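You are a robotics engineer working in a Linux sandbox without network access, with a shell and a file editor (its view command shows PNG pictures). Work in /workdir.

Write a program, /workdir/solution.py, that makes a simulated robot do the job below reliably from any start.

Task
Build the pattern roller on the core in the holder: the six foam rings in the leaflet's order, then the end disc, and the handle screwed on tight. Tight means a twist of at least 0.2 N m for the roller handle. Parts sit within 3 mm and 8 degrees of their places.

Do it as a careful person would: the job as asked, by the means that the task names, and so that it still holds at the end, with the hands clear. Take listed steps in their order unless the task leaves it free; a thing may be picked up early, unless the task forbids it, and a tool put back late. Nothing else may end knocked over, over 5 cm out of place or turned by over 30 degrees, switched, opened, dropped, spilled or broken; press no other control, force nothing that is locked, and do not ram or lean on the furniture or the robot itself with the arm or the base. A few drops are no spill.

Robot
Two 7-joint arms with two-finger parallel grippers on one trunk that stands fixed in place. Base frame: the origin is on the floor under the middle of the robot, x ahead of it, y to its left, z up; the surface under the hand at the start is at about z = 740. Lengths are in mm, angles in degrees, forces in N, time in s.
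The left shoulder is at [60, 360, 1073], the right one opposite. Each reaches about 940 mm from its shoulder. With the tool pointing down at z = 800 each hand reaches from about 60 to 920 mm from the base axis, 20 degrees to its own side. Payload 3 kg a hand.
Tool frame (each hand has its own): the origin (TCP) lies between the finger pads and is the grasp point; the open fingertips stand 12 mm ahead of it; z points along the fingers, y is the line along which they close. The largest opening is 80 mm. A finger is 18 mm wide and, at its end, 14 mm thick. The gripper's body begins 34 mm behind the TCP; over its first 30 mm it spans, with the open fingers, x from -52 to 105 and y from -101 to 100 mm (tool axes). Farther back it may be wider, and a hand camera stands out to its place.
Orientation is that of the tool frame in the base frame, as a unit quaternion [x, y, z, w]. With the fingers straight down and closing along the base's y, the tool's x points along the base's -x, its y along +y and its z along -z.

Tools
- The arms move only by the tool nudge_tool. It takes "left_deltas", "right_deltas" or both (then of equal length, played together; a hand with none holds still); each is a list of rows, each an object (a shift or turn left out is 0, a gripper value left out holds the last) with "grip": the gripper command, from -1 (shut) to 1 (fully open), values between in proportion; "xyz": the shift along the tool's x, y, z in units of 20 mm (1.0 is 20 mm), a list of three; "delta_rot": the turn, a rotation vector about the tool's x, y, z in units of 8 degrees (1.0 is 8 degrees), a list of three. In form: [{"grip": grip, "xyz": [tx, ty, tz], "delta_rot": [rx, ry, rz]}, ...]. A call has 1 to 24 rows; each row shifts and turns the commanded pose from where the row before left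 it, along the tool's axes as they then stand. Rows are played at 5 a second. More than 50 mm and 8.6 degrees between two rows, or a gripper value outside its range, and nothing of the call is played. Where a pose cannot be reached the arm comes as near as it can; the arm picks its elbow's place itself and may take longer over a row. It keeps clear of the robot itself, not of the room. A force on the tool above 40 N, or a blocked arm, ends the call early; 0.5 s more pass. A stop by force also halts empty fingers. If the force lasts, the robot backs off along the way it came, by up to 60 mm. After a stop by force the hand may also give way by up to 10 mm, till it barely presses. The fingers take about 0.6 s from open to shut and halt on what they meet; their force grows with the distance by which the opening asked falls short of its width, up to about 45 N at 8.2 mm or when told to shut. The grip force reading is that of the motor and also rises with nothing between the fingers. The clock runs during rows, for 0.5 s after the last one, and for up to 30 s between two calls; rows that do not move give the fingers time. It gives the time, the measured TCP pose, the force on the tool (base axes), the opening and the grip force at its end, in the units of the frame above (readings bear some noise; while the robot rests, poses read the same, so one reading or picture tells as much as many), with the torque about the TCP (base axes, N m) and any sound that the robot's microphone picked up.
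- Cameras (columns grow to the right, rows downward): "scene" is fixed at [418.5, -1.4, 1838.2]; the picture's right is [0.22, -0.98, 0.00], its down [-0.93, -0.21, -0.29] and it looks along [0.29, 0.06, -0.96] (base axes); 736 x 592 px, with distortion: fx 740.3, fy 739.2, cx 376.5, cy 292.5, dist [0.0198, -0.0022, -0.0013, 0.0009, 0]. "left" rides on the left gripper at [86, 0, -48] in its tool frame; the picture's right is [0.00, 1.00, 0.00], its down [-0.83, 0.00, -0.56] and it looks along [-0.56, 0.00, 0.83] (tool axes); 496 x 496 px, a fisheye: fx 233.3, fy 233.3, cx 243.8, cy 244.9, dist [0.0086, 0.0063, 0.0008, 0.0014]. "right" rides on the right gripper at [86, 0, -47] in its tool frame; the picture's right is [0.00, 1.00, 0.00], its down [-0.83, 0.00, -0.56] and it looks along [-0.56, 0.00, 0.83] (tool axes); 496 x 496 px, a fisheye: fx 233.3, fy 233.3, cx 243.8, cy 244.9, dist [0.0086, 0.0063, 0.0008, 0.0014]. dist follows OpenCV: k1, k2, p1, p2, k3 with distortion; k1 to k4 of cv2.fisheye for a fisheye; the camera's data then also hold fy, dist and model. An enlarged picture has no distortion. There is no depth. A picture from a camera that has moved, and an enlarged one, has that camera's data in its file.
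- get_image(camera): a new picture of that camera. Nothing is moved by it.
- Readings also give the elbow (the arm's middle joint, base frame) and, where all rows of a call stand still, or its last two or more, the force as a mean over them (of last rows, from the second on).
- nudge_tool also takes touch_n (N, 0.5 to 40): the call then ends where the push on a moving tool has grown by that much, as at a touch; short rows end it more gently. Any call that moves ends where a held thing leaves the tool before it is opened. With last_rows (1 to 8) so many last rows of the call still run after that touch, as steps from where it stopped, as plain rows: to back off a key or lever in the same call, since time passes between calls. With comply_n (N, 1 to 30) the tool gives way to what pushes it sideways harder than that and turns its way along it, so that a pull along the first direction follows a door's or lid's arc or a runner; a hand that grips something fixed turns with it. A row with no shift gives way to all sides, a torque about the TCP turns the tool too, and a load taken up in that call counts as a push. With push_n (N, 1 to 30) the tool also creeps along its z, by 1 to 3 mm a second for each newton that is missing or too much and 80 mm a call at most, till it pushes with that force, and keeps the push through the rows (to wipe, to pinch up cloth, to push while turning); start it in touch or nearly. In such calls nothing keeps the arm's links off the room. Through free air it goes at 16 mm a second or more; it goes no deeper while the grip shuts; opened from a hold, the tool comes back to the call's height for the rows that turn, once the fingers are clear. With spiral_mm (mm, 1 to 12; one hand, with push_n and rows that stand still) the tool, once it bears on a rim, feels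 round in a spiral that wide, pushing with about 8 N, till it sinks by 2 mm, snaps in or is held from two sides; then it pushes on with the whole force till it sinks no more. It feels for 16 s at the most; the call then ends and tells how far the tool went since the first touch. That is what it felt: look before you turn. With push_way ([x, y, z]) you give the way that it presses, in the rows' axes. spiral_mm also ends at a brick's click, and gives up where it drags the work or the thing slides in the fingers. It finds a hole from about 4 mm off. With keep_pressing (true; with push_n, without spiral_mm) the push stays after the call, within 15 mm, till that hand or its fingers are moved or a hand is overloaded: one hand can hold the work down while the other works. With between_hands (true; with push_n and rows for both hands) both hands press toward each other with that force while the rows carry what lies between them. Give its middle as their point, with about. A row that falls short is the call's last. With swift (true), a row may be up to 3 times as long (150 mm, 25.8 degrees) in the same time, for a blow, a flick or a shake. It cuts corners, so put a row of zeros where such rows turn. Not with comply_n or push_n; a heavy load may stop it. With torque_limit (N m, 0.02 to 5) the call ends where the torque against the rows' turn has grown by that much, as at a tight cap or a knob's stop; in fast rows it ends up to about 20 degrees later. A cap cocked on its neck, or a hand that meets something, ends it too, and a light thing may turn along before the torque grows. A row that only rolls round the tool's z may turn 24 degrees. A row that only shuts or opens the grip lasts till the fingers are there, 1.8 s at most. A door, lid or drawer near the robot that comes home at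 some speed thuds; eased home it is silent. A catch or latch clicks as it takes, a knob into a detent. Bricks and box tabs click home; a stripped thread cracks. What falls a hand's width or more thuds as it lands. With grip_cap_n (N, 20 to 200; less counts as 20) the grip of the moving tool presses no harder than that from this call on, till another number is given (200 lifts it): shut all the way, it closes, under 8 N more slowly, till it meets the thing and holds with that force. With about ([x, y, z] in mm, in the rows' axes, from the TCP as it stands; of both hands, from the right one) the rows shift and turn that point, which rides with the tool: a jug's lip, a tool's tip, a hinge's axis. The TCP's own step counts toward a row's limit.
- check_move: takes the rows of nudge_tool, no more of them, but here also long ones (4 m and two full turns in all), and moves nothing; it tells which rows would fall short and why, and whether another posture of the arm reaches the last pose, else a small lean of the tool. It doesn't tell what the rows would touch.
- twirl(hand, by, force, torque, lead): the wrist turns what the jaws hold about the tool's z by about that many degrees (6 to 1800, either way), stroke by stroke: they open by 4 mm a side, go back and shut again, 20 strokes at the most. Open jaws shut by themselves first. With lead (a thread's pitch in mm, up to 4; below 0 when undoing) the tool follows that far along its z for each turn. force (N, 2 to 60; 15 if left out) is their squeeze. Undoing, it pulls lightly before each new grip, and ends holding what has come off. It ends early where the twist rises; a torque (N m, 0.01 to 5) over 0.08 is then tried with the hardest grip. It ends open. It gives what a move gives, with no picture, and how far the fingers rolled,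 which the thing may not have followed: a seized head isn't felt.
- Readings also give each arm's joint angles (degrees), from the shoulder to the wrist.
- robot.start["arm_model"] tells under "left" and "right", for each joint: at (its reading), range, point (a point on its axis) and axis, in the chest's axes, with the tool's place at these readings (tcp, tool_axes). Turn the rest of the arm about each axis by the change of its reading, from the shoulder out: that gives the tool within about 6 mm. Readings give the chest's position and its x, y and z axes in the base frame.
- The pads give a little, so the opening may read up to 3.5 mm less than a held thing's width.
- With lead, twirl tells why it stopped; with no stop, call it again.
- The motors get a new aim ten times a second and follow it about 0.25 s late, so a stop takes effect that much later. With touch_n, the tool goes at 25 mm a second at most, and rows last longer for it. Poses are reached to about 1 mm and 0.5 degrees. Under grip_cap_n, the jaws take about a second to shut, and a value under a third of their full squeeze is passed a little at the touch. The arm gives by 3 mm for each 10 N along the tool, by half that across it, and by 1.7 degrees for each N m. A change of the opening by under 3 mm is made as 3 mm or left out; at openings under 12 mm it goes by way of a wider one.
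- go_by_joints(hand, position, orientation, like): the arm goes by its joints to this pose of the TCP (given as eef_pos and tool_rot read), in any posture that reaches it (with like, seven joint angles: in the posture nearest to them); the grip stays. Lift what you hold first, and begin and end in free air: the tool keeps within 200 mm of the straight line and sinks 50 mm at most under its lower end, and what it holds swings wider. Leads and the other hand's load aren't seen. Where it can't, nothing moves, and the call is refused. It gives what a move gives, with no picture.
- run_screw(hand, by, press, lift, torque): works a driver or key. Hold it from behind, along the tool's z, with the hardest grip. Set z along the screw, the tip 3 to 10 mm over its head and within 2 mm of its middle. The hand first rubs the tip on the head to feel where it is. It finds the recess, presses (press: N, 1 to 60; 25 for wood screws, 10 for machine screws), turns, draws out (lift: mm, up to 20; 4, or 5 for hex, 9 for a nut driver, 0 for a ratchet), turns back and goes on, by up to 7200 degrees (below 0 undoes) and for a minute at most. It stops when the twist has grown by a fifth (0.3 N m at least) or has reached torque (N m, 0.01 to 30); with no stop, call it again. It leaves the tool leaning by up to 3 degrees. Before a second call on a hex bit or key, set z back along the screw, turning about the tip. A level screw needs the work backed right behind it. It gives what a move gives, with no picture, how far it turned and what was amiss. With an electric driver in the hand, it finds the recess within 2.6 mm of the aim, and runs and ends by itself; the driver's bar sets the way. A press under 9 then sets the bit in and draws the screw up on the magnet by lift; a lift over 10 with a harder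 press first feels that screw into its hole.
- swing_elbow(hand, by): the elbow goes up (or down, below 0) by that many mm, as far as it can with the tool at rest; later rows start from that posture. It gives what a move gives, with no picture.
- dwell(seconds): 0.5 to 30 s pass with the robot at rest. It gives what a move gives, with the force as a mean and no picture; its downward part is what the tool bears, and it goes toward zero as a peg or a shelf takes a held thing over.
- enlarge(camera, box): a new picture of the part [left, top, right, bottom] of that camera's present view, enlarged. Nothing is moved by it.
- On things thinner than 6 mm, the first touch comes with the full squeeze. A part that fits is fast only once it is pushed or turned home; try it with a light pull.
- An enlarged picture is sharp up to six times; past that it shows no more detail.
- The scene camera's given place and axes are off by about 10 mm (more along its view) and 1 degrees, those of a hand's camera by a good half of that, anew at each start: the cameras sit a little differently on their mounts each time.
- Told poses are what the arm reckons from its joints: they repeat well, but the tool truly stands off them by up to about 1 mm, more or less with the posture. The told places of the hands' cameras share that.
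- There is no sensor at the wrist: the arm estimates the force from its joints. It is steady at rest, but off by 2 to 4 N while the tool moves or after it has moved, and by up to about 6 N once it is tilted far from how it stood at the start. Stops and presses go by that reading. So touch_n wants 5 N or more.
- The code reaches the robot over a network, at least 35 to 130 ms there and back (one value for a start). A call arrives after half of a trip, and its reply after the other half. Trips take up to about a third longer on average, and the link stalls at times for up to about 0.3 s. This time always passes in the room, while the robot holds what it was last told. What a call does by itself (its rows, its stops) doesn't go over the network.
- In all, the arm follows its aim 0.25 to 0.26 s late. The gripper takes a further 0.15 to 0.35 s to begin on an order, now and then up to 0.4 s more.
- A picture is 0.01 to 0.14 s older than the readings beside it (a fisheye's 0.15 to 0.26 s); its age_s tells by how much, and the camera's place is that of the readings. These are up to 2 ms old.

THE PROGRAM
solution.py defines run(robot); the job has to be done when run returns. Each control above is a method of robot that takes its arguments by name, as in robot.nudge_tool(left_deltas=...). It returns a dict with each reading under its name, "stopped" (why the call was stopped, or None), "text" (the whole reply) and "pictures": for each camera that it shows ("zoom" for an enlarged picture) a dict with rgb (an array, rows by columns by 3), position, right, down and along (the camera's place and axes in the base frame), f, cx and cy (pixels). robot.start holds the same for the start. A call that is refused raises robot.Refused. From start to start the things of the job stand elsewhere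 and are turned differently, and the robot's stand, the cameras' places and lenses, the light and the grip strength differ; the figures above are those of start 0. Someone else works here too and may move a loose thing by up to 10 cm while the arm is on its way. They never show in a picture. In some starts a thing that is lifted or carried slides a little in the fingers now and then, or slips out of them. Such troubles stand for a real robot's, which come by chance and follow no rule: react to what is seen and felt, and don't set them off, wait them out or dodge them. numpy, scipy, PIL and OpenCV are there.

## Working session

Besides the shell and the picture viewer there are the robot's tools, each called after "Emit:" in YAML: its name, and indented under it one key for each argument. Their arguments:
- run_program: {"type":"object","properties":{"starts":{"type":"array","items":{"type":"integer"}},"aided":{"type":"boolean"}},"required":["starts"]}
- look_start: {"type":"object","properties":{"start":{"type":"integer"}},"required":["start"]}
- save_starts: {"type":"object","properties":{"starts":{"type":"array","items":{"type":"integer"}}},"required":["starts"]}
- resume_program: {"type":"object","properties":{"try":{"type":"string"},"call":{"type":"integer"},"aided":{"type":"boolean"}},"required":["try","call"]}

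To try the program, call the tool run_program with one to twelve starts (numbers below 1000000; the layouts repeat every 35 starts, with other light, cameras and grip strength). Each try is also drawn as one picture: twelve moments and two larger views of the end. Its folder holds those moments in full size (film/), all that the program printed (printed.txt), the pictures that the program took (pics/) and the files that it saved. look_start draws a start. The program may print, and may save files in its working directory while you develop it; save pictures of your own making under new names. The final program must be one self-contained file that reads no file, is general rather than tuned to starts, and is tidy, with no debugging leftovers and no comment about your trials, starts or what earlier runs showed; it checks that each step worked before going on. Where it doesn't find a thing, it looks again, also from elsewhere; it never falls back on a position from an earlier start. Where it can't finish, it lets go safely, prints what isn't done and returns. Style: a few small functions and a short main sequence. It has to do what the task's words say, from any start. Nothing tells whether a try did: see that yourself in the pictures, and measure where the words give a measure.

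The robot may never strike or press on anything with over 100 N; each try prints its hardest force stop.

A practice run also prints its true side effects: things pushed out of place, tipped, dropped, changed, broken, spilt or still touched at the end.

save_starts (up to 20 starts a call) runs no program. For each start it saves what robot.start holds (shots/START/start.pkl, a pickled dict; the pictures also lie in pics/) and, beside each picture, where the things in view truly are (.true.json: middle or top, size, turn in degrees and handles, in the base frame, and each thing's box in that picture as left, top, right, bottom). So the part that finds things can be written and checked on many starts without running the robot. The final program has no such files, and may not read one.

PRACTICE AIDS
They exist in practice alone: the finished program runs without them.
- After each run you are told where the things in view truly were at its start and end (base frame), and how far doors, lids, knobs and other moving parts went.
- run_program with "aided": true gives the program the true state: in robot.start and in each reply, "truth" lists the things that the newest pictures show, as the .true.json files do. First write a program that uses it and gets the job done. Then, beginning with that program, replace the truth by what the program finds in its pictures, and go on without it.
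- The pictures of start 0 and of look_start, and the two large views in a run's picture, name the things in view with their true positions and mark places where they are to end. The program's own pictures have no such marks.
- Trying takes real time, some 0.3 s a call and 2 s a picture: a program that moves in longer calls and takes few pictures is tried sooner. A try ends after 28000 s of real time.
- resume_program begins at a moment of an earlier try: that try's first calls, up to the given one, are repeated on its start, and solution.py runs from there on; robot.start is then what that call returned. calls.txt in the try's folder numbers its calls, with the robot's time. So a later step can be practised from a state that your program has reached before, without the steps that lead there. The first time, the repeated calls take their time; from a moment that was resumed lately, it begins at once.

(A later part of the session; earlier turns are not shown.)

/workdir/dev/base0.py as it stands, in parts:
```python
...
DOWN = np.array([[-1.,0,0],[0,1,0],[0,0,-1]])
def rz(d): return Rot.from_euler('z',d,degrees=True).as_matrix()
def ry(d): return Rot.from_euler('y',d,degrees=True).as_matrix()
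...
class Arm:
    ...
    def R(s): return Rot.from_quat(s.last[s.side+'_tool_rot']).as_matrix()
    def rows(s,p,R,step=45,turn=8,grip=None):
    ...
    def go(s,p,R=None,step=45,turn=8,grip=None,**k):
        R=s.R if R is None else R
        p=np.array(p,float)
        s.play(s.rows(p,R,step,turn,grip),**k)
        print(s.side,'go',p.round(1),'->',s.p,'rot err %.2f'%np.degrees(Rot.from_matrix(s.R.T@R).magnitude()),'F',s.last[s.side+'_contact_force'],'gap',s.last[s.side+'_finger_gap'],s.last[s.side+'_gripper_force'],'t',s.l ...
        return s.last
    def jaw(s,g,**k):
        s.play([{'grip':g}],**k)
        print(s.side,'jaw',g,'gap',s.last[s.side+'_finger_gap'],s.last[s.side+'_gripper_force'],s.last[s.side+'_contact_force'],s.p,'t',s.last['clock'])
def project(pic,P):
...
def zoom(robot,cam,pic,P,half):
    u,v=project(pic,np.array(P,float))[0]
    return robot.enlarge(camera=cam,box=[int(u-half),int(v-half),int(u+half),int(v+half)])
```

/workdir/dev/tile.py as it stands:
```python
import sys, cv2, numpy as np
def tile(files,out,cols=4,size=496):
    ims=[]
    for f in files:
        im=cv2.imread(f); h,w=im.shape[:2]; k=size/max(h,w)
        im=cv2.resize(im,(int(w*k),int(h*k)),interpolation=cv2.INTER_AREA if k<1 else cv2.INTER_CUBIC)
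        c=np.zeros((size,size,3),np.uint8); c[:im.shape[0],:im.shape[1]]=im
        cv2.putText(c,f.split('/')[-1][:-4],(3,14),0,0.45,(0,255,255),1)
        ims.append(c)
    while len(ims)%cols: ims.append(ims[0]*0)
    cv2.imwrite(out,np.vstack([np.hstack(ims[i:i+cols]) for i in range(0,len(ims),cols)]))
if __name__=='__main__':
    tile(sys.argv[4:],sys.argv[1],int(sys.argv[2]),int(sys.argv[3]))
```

View /workdir/tmp/a.png

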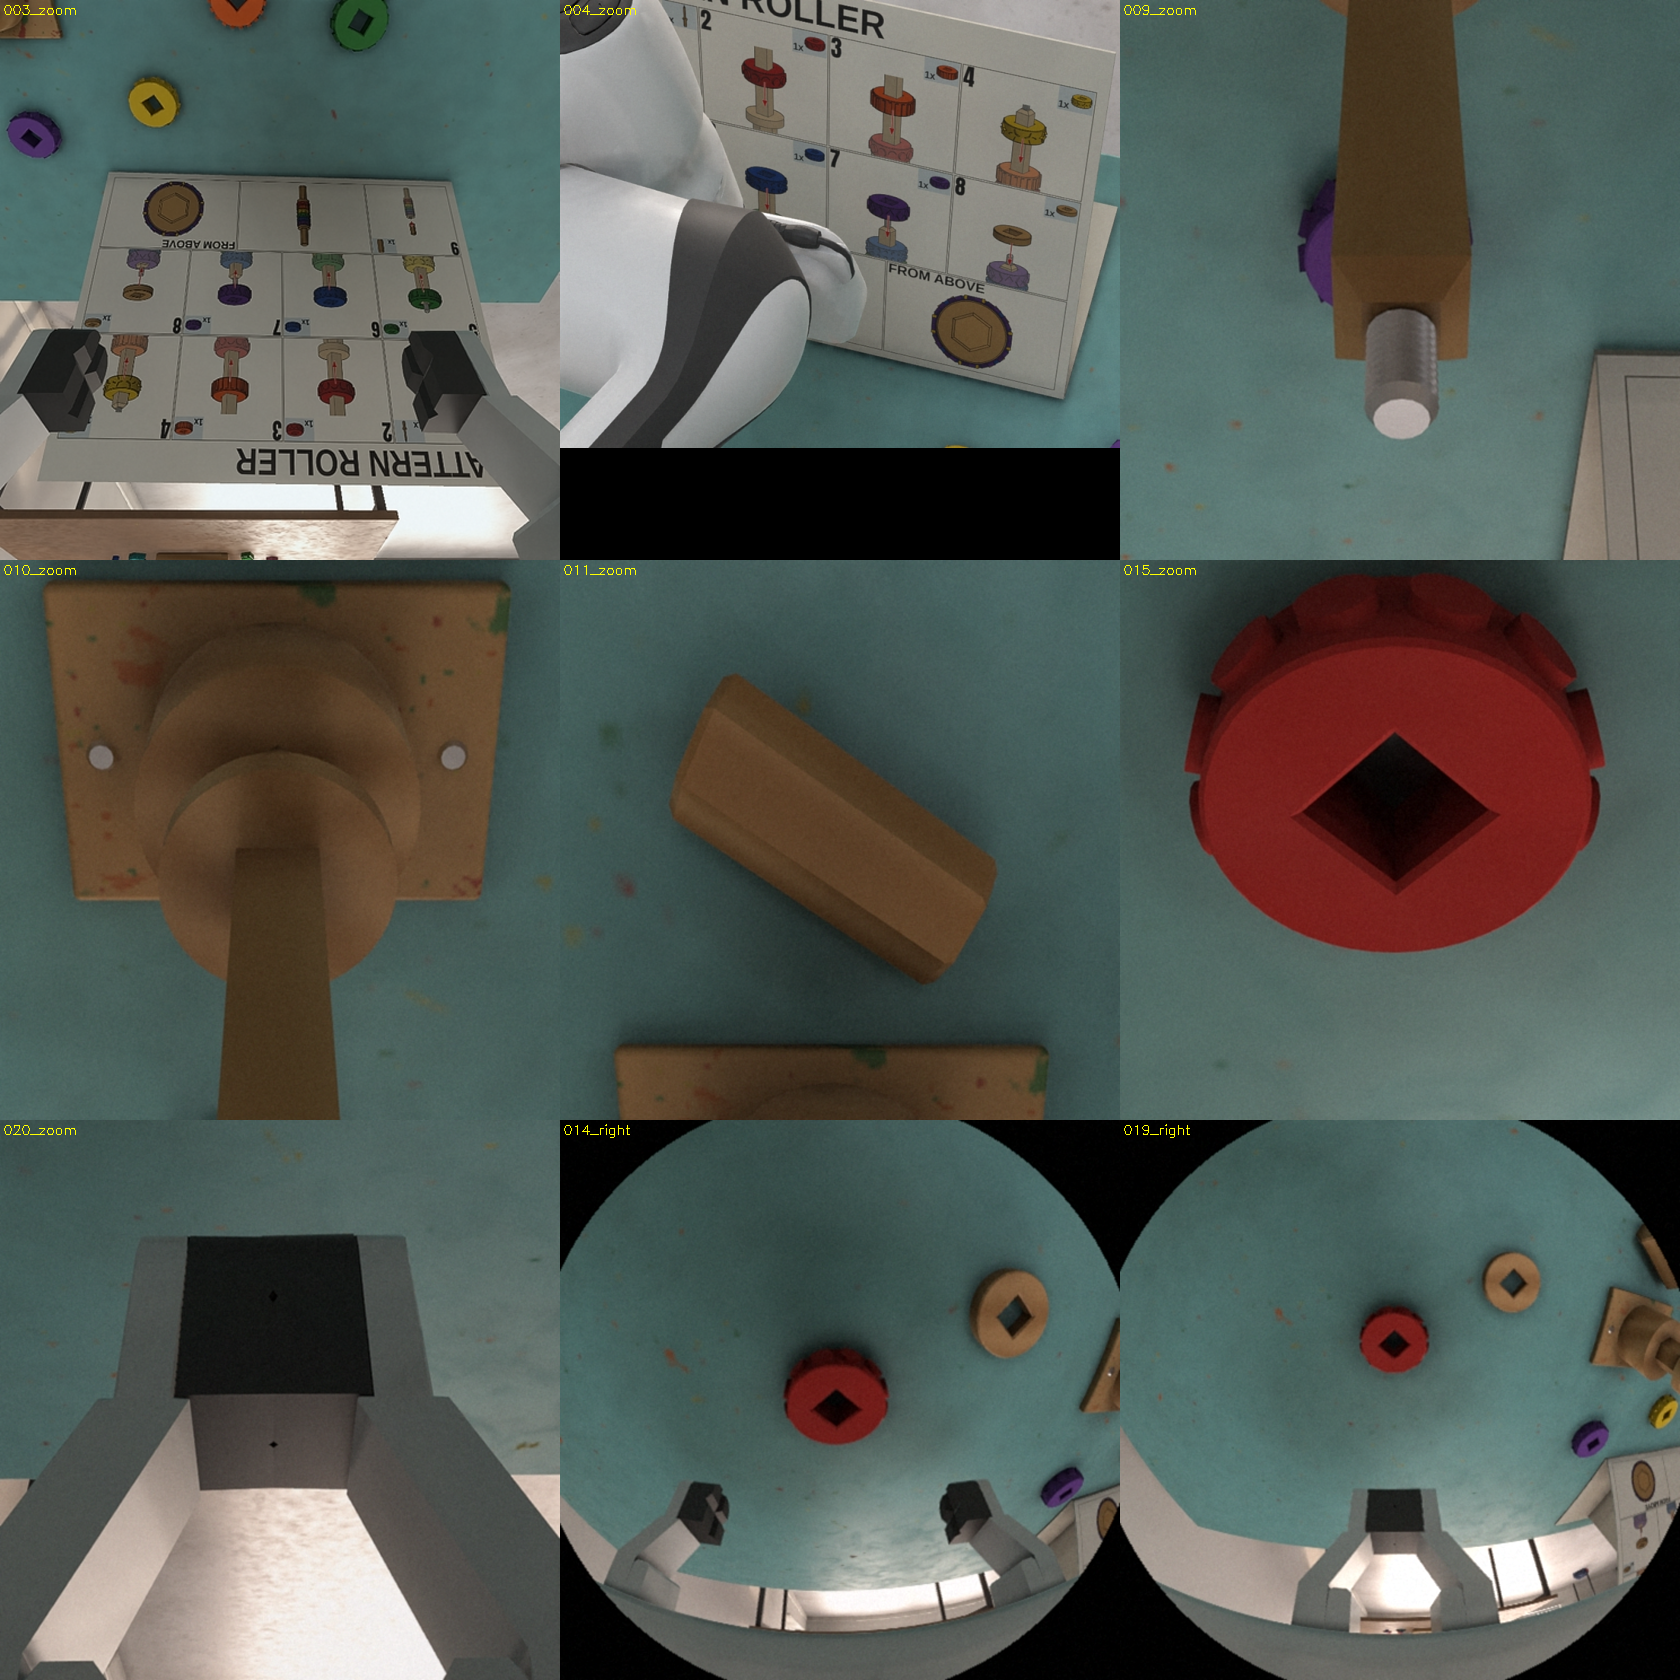

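```bash
cd /workdir; cat dev/base0.py > solution.py; cat >> solution.py <<'E'
def tr(r,name):
    for t in r['truth'] if isinstance(r['truth'],list) else r['truth']['things']:
        if name in t['name']: return t
def run(robot):
    L=Arm(robot,'left'); R=Arm(robot,'right')
    L.go([500,400,1100],DOWN)
    t=tr(robot.start,'dotted'); print(t)
    c=np.array(t['centre']); Rg=rz(t['yaw'])@DOWN
    R.go([c[0],c[1],900],Rg)
    R.go([c[0],c[1],800],Rg,step=20)
    R.go([c[0],c[1],755],Rg,step=10)
    R.go([c[0],c[1],755],Rg,step=10)
    pic=robot.get_image(camera='right')['pictures']['right']
    zoom(robot,'right',pic,R.p,90)
    for gap in (56,52,49,46):
        R.jaw(gap/40-1)
    r=zoom(robot,'right',pic,R.p,90); print(tr(r,'dotted'))
    R.go([c[0],c[1],1000],Rg,step=30)
    R.go([710,50,1000],DOWN,step=30)
    R.go([710,50,975],DOWN,step=10)
    R.go([710,50,975],DOWN,step=10)
    pic=robot.get_image(camera='right')['pictures']['right']
    r=zoom(robot,'right',pic,R.p,90); print(tr(r,'dotted'))
    for z in (955,945,940,935,930,926):
        r=R.go([710,50,z],DOWN,step=5,touch_n=6)
        if r['stopped']: print(r['text']); break
    pic=robot.get_image(camera='right')['pictures']['right']
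    r=zoom(robot,'right',pic,R.p,90); print(tr(r,'dotted'))
    R.jaw(1); print(R.last['text'][-400:])
    r=robot.get_image(camera='right'); print(tr(r,'dotted'))
    R.go([710,50,1000],DOWN)
    R.go([650,50,1000],DOWN)
    r=robot.get_image(camera='right'); print(tr(r,'dotted'))
E
```

```text
(no output)
```

Emit:
run_program:
  starts: [0]
  aided: true

```text
start 0: the program ran to its end; ended at 31 s after 31 calls; force stops 0; side effects: none; picture: runs/005_start0/film.png
truly, at the start (base frame, mm): dotted foam ring middle [734.0, -202.0, 749.0], turned -44.0 degrees; barred foam ring middle [712.0, 278.0, 749.0], turned -137.0 degrees; starred foam ring middle [814.0, 186.0, 749.0], turned -151.0 degrees; chequered foam ring middle [732.0, 393.0, 749.0], turned 155.0 degrees; speckled foam ring middle [654.0, 165.0, 749.0], turned -80.0 degrees; diamond foam ring middle [853.0, 46.0, 749.0], turned 41.0 degrees; end disc middle [683.0, -111.0, 745.0], turned 142.0 degrees; roller handle middle [625.0, 51.0, 753.0], turned -120.0 degrees; roller core middle [710.0, 50.0, 852.0], turned -90.0 degrees
truly, at the end (base frame, mm): dotted foam ring middle [710.0, 50.0, 837.0], turned 0.0 degrees; barred foam ring middle [712.0, 278.0, 749.0], turned -137.0 degrees; starred foam ring middle [814.0, 186.0, 749.0], turned -151.0 degrees; chequered foam ring middle [732.0, 393.0, 749.0], turned 155.0 degrees; speckled foam ring middle [654.0, 165.0, 749.0], turned -80.0 degrees; diamond foam ring middle [853.0, 46.0, 749.0], turned 41.0 degrees; end disc middle [683.0, -111.0, 745.0], turned 142.0 degrees; roller handle middle [625.0, 51.0, 753.0], turned -120.0 degrees; roller core middle [710.0, 50.0, 852.0], turned -90.0 degrees
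27.0 [-1.3, -0.7, -1.9] [ 733.7 -202.2  755.1] t 13.0
{'name': 'dotted foam ring', 'centre': [733.0, -202.0, 749.0], 'size': [53.0, 53.0, 18.0], 'yaw': -44.0, 'tilt': 0, 'foot_top_z': [740.0, 758.0]}
right go [ 734. -202. 1000.] -> [ 733.2 -202.3  998.8] rot err 0.05 F [-1.3, -1.1, -2.2] gap 52.2 27.4 t 15.5
right go [ 710.   50. 1000.] -> [ 709.3   49.2 1001.2] rot err 0.28 F [-0.8, -0.1, -1.1] gap 52.2 27.5 t 17.9
right go [710.  50. 975.] -> [709.4  50.4 974.6] rot err 0.43 F [-1.1, 1.0, -1.0] gap 52.2 27.0 t 19.1
right go [710.  50. 975.] -> [710.7  50.3 975. ] rot err 0.60 F [-1.5, 0.9, -1.0] gap 52.2 27.2 t 19.9
{'name': 'dotted foam ring', 'centre': [710.0, 50.0, 969.0], 'size': [53.0, 53.0, 18.0], 'yaw': 0.0, 'tilt': 1, 'foot_top_z': [959.0, 978.0]}
right go [710.  50. 955.] -> [710.   50.2 955. ] rot err 0.26 F [-3.7, 1.2, -0.6] gap 52.2 26.8 t 21.6
right go [710.  50. 945.] -> [710.2  49.6 945.3] rot err 0.28 F [-2.9, 0.8, -1.1] gap 52.2 27.6 t 22.8
right go [710.  50. 940.] -> [710.   49.8 939.2] rot err 0.43 F [-2.4, 0.2, -0.8] gap 52.2 27.1 t 23.8
right go [710.  50. 935.] -> [710.1  49.9 935.7] rot err 0.50 F [-2.5, -0.2, -1.1] gap 52.2 27.2 t 24.6
right go [710.  50. 930.] -> [709.4  50.8 930.1] rot err 0.41 F [-2.4, 0.2, -0.4] gap 52.2 27.2 t 25.6
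right go [710.  50. 926.] -> [709.6  49.5 925.6] rot err 0.34 F [-1.9, -0.2, -0.8] gap 52.2 27.5 t 26.4
{'name': 'dotted foam ring', 'centre': [710.0, 49.0, 920.0], 'size': [53.0, 53.0, 18.0], 'yaw': 0.0, 'tilt': 0, 'foot_top_z': [911.0, 930.0]}
right jaw 1 gap 79.9 0.2 [-1.9, -0.3, -0.5] [710.1  49.6 926.4] t 28.2
 -0.3, -0.5]
right_mean force: [-1.95, -0.3, -0.71]
right_ft_torque: [0.13, -0.1, -0.13]
right_finger_gap: 79.9
right_gripper_force: 0.2
right_joint angles: [25.9, 50.9, 10.3, 62.8, -8.8, 67.2, 36.0]
right_elbow: [320.1, -217.1, 1208.9]
right joints allow a turn about the tool's z of: [90.0, -260.0]
chest position: [-0.1, 0.0, 1073.1]
chest axes: [[1.0, 0.0, 0.0], [0.0, 1.0, 0.0], [0.0, 0.0, 1.0]]
{'name': 'dotted foam ring', 'centre': [710.0, 50.0, 837.0], 'size': [53.0, 53.0, 18.0], 'yaw': 0.0, 'tilt': 0, 'foot_top_z': [828.0, 846.0]}
right go [ 710.   50. 1000.] -> [ 710.    50.1 1000.1] rot err 0.16 F [-1.0, 0.1, -1.0] gap 79.9 0.1 t 29.2
right go [ 650.   50. 1000.] -> [649.5  49.7 999.9] rot err 0.16 F [-2.3, -0.6, -0.5] gap 79.9 0.1 t 30.4
{'name': 'dotted foam ring', 'centre': [710.0, 50.0, 837.0], 'size': [53.0, 53.0, 18.0], 'yaw': 0.0, 'tilt': 0, 'foot_top_z': [828.0, 846.0]}
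```

```bash
cd /workdir; head -c 1500 runs/005_start0/printed.txt; grep -i -n "sound\|thud\|hear" runs/005_start0/printed.txt; python3 dev/tile.py tmp/a.png 3 496 runs/005_start0/pics/*zoom*.png $(ls runs/005_start0/pics/*right.png | tail -2)
```

```text
left go [ 500.  400. 1100.] -> [ 499.6  399.9 1100.3] rot err 0.26 F [-0.6, 0.3, -0.1] gap 79.9 0.0 t 1.4
{'name': 'dotted foam ring', 'centre': [734.0, -202.0, 749.0], 'size': [53.0, 53.0, 18.0], 'yaw': -44.0, 'tilt': 0, 'foot_top_z': [740.0, 758.0]}
right go [ 734. -202.  900.] -> [ 734.1 -202.   900.3] rot err 0.12 F [-1.5, -1.0, -0.6] gap 79.9 0.1 t 3.4
right go [ 734. -202.  800.] -> [ 734.4 -201.9  799.4] rot err 0.05 F [-0.4, -0.9, -0.7] gap 79.9 0.0 t 5.2
right go [ 734. -202.  755.] -> [ 733.9 -202.1  755.1] rot err 0.05 F [-1.3, -0.6, -1.8] gap 79.9 0.0 t 6.7
right go [ 734. -202.  755.] -> [ 733.7 -202.1  755.1] rot err 0.05 F [-1.2, -0.6, -1.9] gap 79.9 0.0 t 7.5
right jaw 0.3999999999999999 gap 56.2 0.0 [-1.3, -0.7, -1.8] [ 733.8 -202.1  755.1] t 8.9
right jaw 0.30000000000000004 gap 51.8 42.9 [-1.4, -0.7, -1.9] [ 733.7 -202.2  755.1] t 10.2
right jaw 0.2250000000000001 gap 52.2 19.5 [-1.4, -0.7, -1.9] [ 733.8 -202.2  755.1] t 11.5
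right jaw 0.1499999999999999 gap 52.2 27.0 [-1.3, -0.7, -1.9] [ 733.7 -202.2  755.1] t 13.0
{'name': 'dotted foam ring', 'centre': [733.0, -202.0, 749.0], 'size': [53.0, 53.0, 18.0], 'yaw': -44.0, 'tilt': 0, 'foot_top_z': [740.0, 758.0]}
right go [ 734. -202. 1000.] -> [ 733.2 -202.3  998.8] rot err 0.05 F [-1.3, -1.1, -2.2] gap 52.2 27.4 t 15.5
right go [ 710.   50. 1000.] -> [ 709.3   49.2 1001.2] rot err 0.28 F [-0.8, -0.1, -1.1] gap 52.2 27.5 t 17.9
right go [710.  50. 975.] -> [709.4  50.4 974.6] rot err 0.43 F [-1.1, 1.0, -1.0] g
```

View /workdir/tmp/a.png

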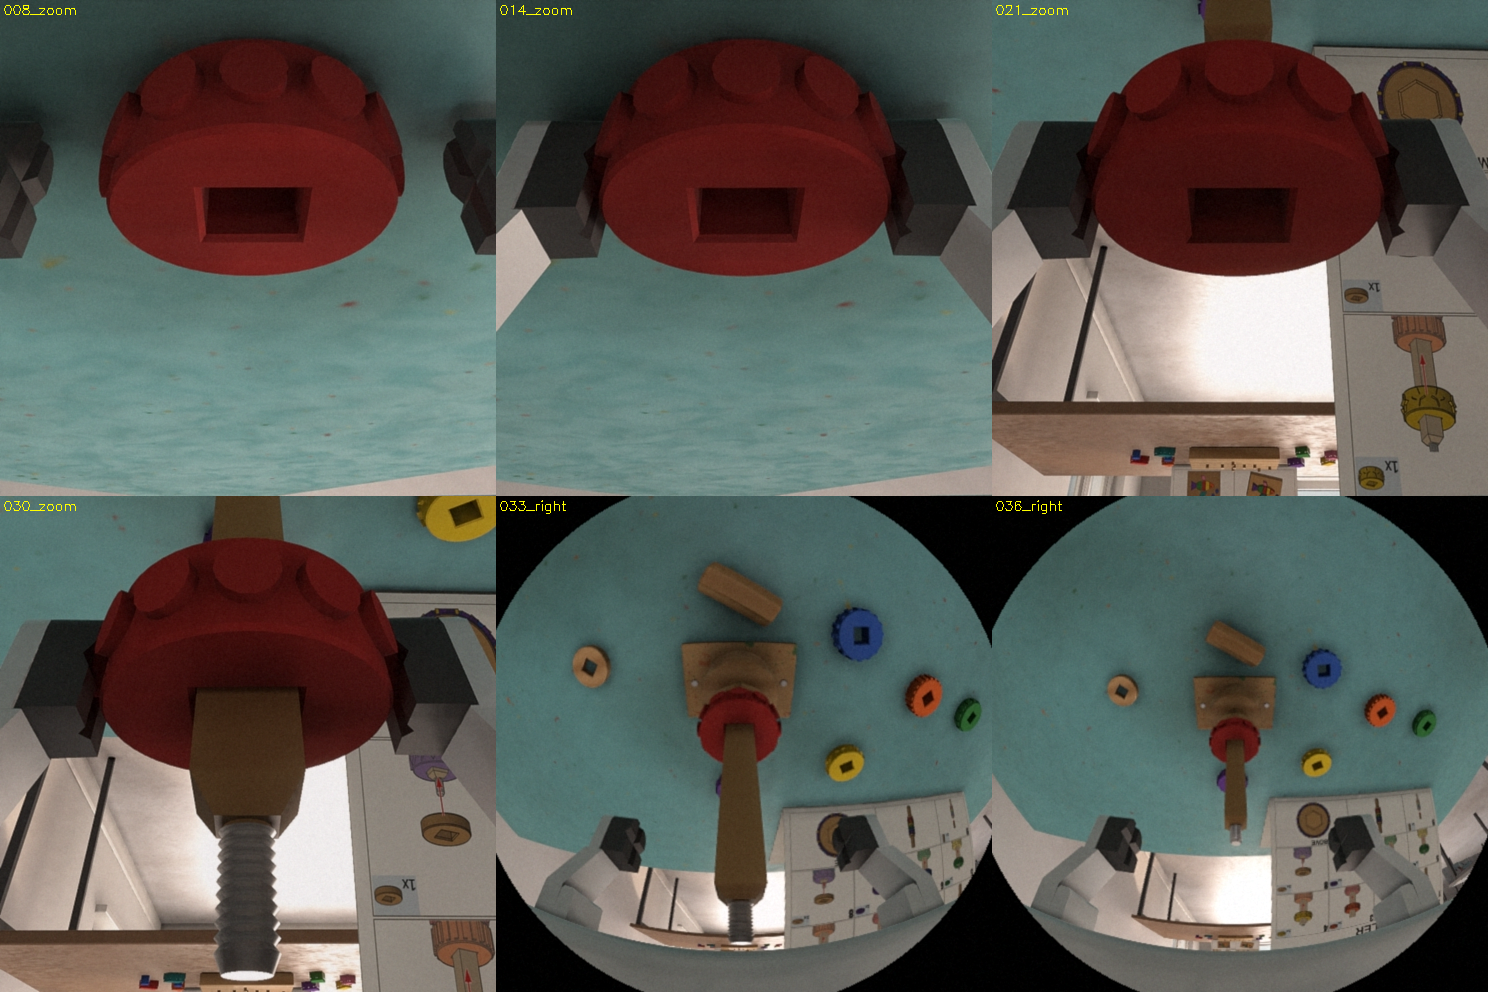

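View /workdir/runs/005_start0/film.png

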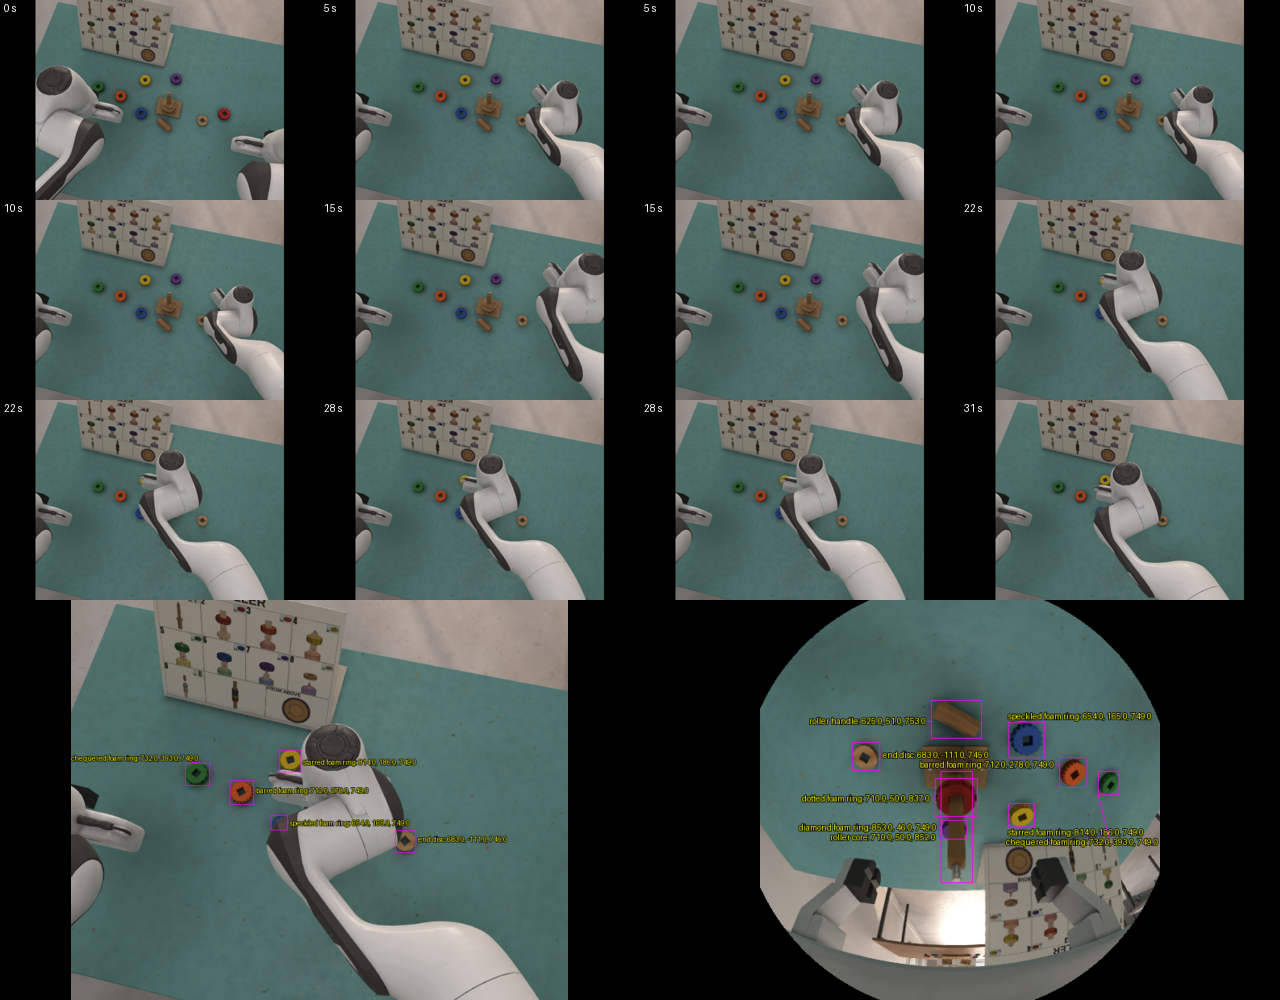

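```bash
cd /workdir; cat dev/base0.py > solution.py; cat >> solution.py <<'E'
def look(robot,cam,P,half):
    pic=robot.get_image(camera=cam)['pictures'][cam]
    return zoom(robot,cam,pic,P,half)['pictures']['zoom']
def run(robot):
    L=Arm(robot,'left'); R=Arm(robot,'right')
    out=[]
    # right camera looks horizontally along +y
    Rr=rz(90)@ry(-56)@DOWN
    print(robot.check_move(right_deltas=R.rows(np.array([450,-250,1100.]),Rr))['text'])
    R.go([450,-250,1100],Rr)
    for yaw in (0,90,-90,-170):
        L.go([450,250,980],rz(yaw)@DOWN)
        robot.dwell(seconds=0.5)
        z=look(robot,'right',[430,250,1110],95)
        out.append((z,L.p,L.R,L.last['left_joint angles']))
    L.go([450,250,980],rz(-90)@DOWN)
    L.go([450,250,980],DOWN)
    L.go([450,250,1050],DOWN)
    # handle ends, pads
    L.go([676,386,1000],DOWN)
    for yaw,s in ((-11,1),(-191,-1)):
        Rg=rz(-100)@DOWN
        if s<0: L.go([676,386,900],Rg)
        L.go([676,386,900],rz(yaw)@DOWN)
        L.go([676,386,800],rz(yaw)@DOWN)
        z=look(robot,'left',[676,386,753],70)
        out.append((z,L.p,L.R,L.last['left_joint angles']))
    L.go([676,386,900],rz(-100)@DOWN)
    z=look(robot,'left',L.p+L.R@[0,42,2],42)
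    out.append((z,L.p,L.R,L.last['left_joint angles']))
    pickle.dump(out,open('geo.pkl','wb'))
E
```

```text
(no output)
```

Emit:
run_program:
  starts: [1]

```text
start 1: the program ran to its end; ended at 43 s after 34 calls; force stops 0; side effects: none; picture: runs/006_start1/film.png
truly, at the start (base frame, mm): dotted foam ring middle [663.0, -240.0, 749.0], turned -162.0 degrees; barred foam ring middle [574.0, 182.0, 749.0], turned 122.0 degrees; starred foam ring middle [625.0, 18.0, 749.0], turned 79.0 degrees; chequered foam ring middle [797.0, 31.0, 749.0], turned -48.0 degrees; speckled foam ring middle [748.0, 474.0, 749.0], turned 23.0 degrees; diamond foam ring middle [605.0, -152.0, 749.0], turned 151.0 degrees; end disc middle [736.0, 150.0, 745.0], turned -134.0 degrees; roller handle middle [676.0, 386.0, 753.0], turned 79.0 degrees; roller core middle [660.0, 100.0, 852.0], turned -90.0 degrees
truly, at the end (base frame, mm): dotted foam ring middle [663.0, -240.0, 749.0], turned -162.0 degrees; barred foam ring middle [574.0, 182.0, 749.0], turned 122.0 degrees; starred foam ring middle [625.0, 18.0, 749.0], turned 79.0 degrees; chequered foam ring middle [797.0, 31.0, 749.0], turned -48.0 degrees; speckled foam ring middle [748.0, 474.0, 749.0], turned 23.0 degrees; diamond foam ring middle [605.0, -152.0, 749.0], turned 151.0 degrees; end disc middle [736.0, 150.0, 745.0], turned -134.0 degrees; roller handle middle [676.0, 386.0, 753.0], turned 79.0 degrees; roller core middle [660.0, 100.0, 852.0], turned -90.0 degrees; pattern roller leaflet middle [974.0, 406.0, 873.0], turned -93.0 degrees
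every row is in reach
right go [ 450. -250. 1100.] -> [ 450.1 -250.  1100.2] rot err 0.24 F [3.7, -2.2, -1.6] gap 79.9 0.0 t 3.3
left go [450. 250. 980.] -> [449.1 250.4 980. ] rot err 0.16 F [0.1, -1.0, -0.6] gap 79.9 0.1 t 5.0
left go [450. 250. 980.] -> [450.9 249.5 979.7] rot err 0.26 F [-0.9, -0.7, 0.8] gap 79.9 0.0 t 9.3
left go [450. 250. 980.] -> [451.2 248.7 980.3] rot err 0.44 F [-1.1, -2.3, 0.5] gap 79.9 0.1 t 15.9
left go [450. 250. 980.] -> [449.5 250.7 979.7] rot err 0.36 F [-1.8, -0.2, 0.0] gap 79.9 0.1 t 19.8
left go [450. 250. 980.] -> [450.5 250.2 980. ] rot err 0.41 F [-1.6, -1.2, 0.9] gap 79.9 0.1 t 24.0
left go [450. 250. 980.] -> [450.2 250.3 980.1] rot err 0.20 F [-0.1, -0.3, -1.4] gap 79.9 0.1 t 27.0
left go [ 450.  250. 1050.] -> [ 450.1  249.4 1049.7] rot err 0.36 F [-0.8, -0.3, -0.7] gap 79.9 0.0 t 28.0
left go [ 676.  386. 1000.] -> [ 675.2  387.5 1000.5] rot err 0.26 F [-1.0, -1.0, 0.1] gap 79.9 0.0 t 29.8
left go [676. 386. 900.] -> [676.5 386.4 899.3] rot err 0.42 F [-0.8, -2.2, -0.5] gap 79.9 0.0 t 31.1
left go [676. 386. 800.] -> [676.5 385.5 800.6] rot err 0.21 F [-0.1, 0.1, 0.3] gap 79.9 0.0 t 32.3
left go [676. 386. 900.] -> [676.2 385.2 899.6] rot err 0.29 F [0.2, -0.1, -1.7] gap 79.9 0.1 t 35.5
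left go [676. 386. 900.] -> [676.  386.1 899.2] rot err 0.29 F [-1.2, -1.2, 0.6] gap 79.9 0.0 t 38.5
left go [676. 386. 800.] -> [676.6 386.4 800.3] rot err 0.34 F [-2.3, -0.7, -0.1] gap 79.9 0.0 t 39.9
left go [676. 386. 900.] -> [675.3 386.1 900.3] rot err 0.54 F [-1.1, -2.4, 1.5] gap 79.9 0.1 t 43.2
```

```bash
cd /workdir; ls runs/006_start1; cat > tmp/geo.py <<'E'
import sys; sys.path.insert(0,'dev')
from base0 import *
out=pickle.load(open('runs/006_start1/geo.pkl','rb'))
ims=[]
for z,p,R,q in out[:4]:
    print(q)
    # resample onto plane y=250 facing camera, 2.2 px/mm
    X,Z=np.meshgrid(np.arange(-170,150,1/2.),np.arange(300,-30,-1/2.))
    P=np.stack([p[0]+X,0*X+p[1],p[2]+Z],-1).reshape(-1,3)
    uv=project(z,P).reshape(*X.shape,2).astype(np.float32)
    im=cv2.remap(z['rgb'][:,:,::-1].copy(),uv[...,0],uv[...,1],cv2.INTER_CUBIC)
    for x in range(-150,151,50):
        u=int((x+170)*2); cv2.line(im,(u,0),(u,2000),(0,0,255) if x else (255,0,0),1); cv2.putText(im,str(x),(u+2,650),0,.4,(0,0,255))
    for h in range(0,301,50):
        v=int((300-h)*2); cv2.line(im,(0,v),(2000,v),(0,0,255),1); cv2.putText(im,str(h),(2,v-2),0,.4,(0,0,255))
    ims.append(im)
cv2.imwrite('tmp/a.png',np.vstack([np.hstack(ims[:2]),np.hstack(ims[2:])]))
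cv2.imwrite('tmp/b.png',np.hstack([o[0]['rgb'][:,:,::-1] for o in out[4:]]))
E
python3 tmp/geo.py
```

```text
calls.txt
film
film.png
geo.pkl
pics
printed.txt
solution.py
[5.5, -17.4, 10.6, 152.0, 4.2, 45.1, 12.6]
[-7.2, -18.0, 23.5, 151.3, 9.8, 45.9, 98.4]
[18.2, -16.8, -2.5, 151.7, -0.6, 44.9, -74.0]
[29.0, -17.6, -13.6, 152.0, -6.1, 45.1, -149.8]
```

View /workdir/tmp/a.png

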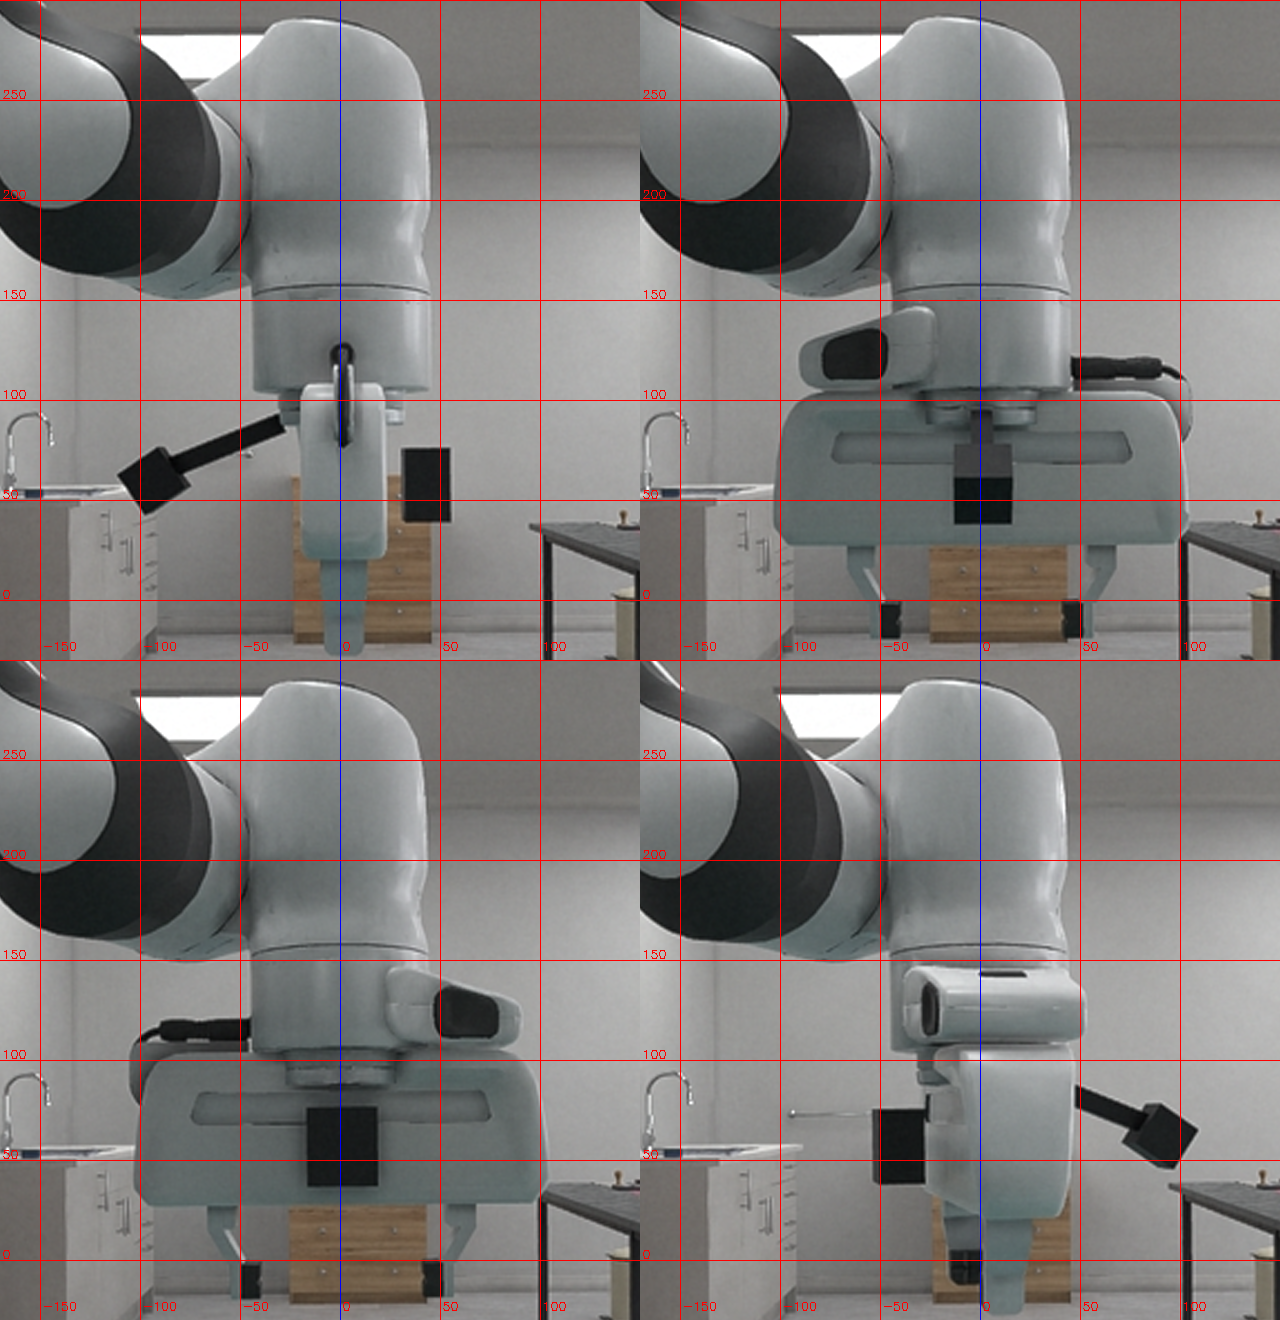

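View /workdir/tmp/b.png

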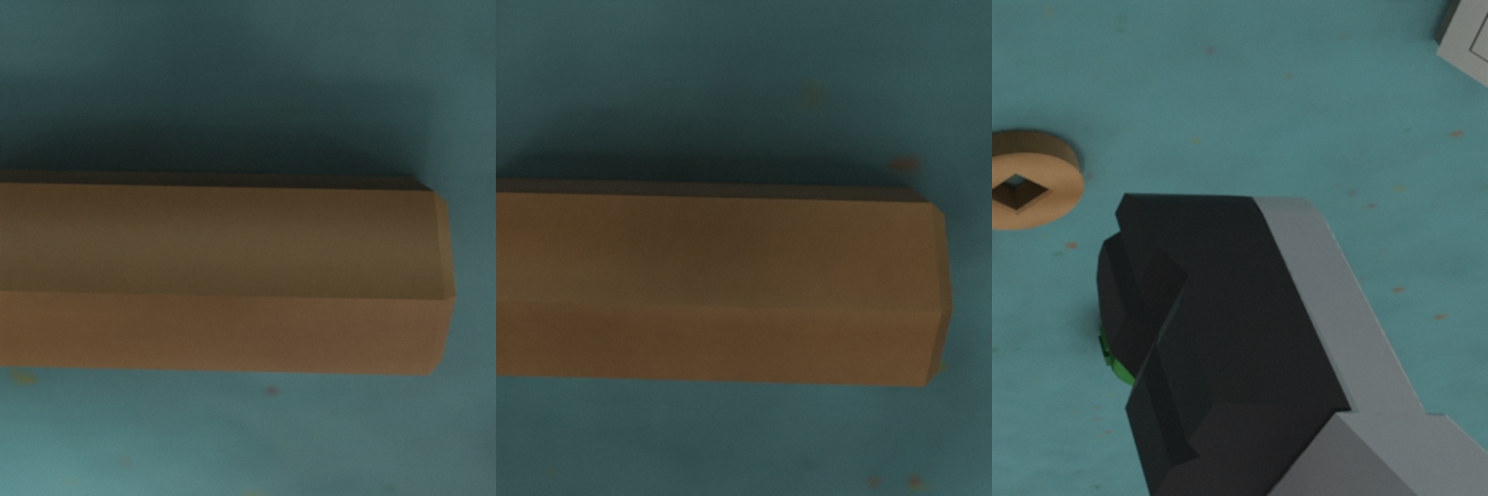

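```bash
cd /workdir; cat > dev/truth.py <<'E'
import json, pickle, numpy as np
def truth(s):
    T={}
    for c in ('scene','left','right'):
        for t in json.load(open(f'/workdir/shots/{s}/pics/000_{c}.true.json'))['things']: T[t['name']]=t
    return T
def start(s): return pickle.load(open(f'/workdir/shots/{s}/start.pkl','rb'))
E
python3 - <<'E'
import sys; sys.path.insert(0,'dev')
from truth import *
far=[];near=[]
for s in range(35):
    T=truth(s)
    for k,t in T.items():
        if 'leaf' in k: print(s,t); continue
        if 'core' in k: continue
        c=np.array(t['centre'][:2])
        far.append((round(min(np.linalg.norm(c-[60,360]),np.linalg.norm(c-[60,-360]))),s,k[:8]))
        if 'roller core' in T: near.append((round(np.linalg.norm(c-T['roller core']['centre'][:2])),s,k[:8]))
print(sorted(far)[::-1][:30]); print(sum(f[0]>790 for f in far),len(far)); print(sorted(near)[:20])
E
```

```text
7 {'name': 'pattern roller leaflet', 'centre': [962.0, 333.0, 873.0], 'size': [420.0, 193.0, 265.0], 'yaw': -91.0, 'tilt': 0, 'foot_top_z': [740.0, 1005.0], 'box': [373, 258, 515, 399]}
11 {'name': 'pattern roller leaflet', 'centre': [913.0, 329.0, 873.0], 'size': [420.0, 193.0, 265.0], 'yaw': -103.0, 'tilt': 0, 'foot_top_z': [740.0, 1005.0], 'box': [374, 254, 516, 407]}
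13 {'name': 'pattern roller leaflet', 'centre': [914.0, 383.0, 873.0], 'size': [420.0, 193.0, 265.0], 'yaw': -86.0, 'tilt': 0, 'foot_top_z': [740.0, 1005.0], 'box': [349, 256, 497, 385]}
17 {'name': 'pattern roller leaflet', 'centre': [370.0, -197.0, 873.0], 'size': [420.0, 193.0, 265.0], 'yaw': 90.0, 'tilt': 0, 'foot_top_z': [740.0, 1005.0], 'box': [3, 3, 452, 138]}
18 {'name': 'pattern roller leaflet', 'centre': [397.0, -454.0, 873.0], 'size': [420.0, 193.0, 265.0], 'yaw': 85.0, 'tilt': 0, 'foot_top_z': [740.0, 1005.0], 'box': [-26, 11, 323, 203]}
19 {'name': 'pattern roller leaflet', 'centre': [966.0, 259.0, 873.0], 'size': [420.0, 193.0, 265.0], 'yaw': -90.0, 'tilt': 0, 'foot_top_z': [740.0, 1005.0], 'box': [343, 285, 478, 402]}
[(876, 26, 'barred f'), (870, 9, 'diamond '), (867, 19, 'starred '), (862, 25, 'diamond '), (861, 22, 'end disc'), (854, 29, 'diamond '), (853, 0, 'diamond '), (850, 28, 'chequere'), (845, 4, 'end disc'), (842, 31, 'speckled'), (837, 16, 'dotted f'), (828, 11, 'barred f'), (817, 8, 'starred '), (817, 2, 'barred f'), (812, 18, 'end disc'), (811, 23, 'roller h'), (810, 32, 'diamond '), (809, 17, 'diamond '), (807, 1, 'chequere'), (805, 6, 'end disc'), (804, 26, 'roller h'), (804, 20, 'dotted f'), (803, 29, 'barred f'), (802, 32, 'starred '), (800, 8, 'end disc'), (799, 34, 'dotted f'), (796, 18, 'dotted f'), (795, 28, 'end disc'), (793, 13, 'starred '), (792, 7, 'barred f')]
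32 280
[(81, 21, 'speckled'), (82, 29, 'chequere'), (83, 16, 'chequere'), (84, 30, 'end disc'), (85, 0, 'roller h'), (86, 4, 'diamond '), (86, 23, 'diamond '), (86, 31, 'dotted f'), (87, 6, 'dotted f'), (87, 12, 'roller h'), (87, 18, 'chequere'), (88, 12, 'chequere'), (88, 29, 'diamond '), (88, 32, 'barred f'), (89, 1, 'starred '), (91, 1, 'end disc'), (91, 18, 'speckled'), (93, 11, 'end disc'), (93, 26, 'dotted f'), (93, 29, 'dotted f')]
```

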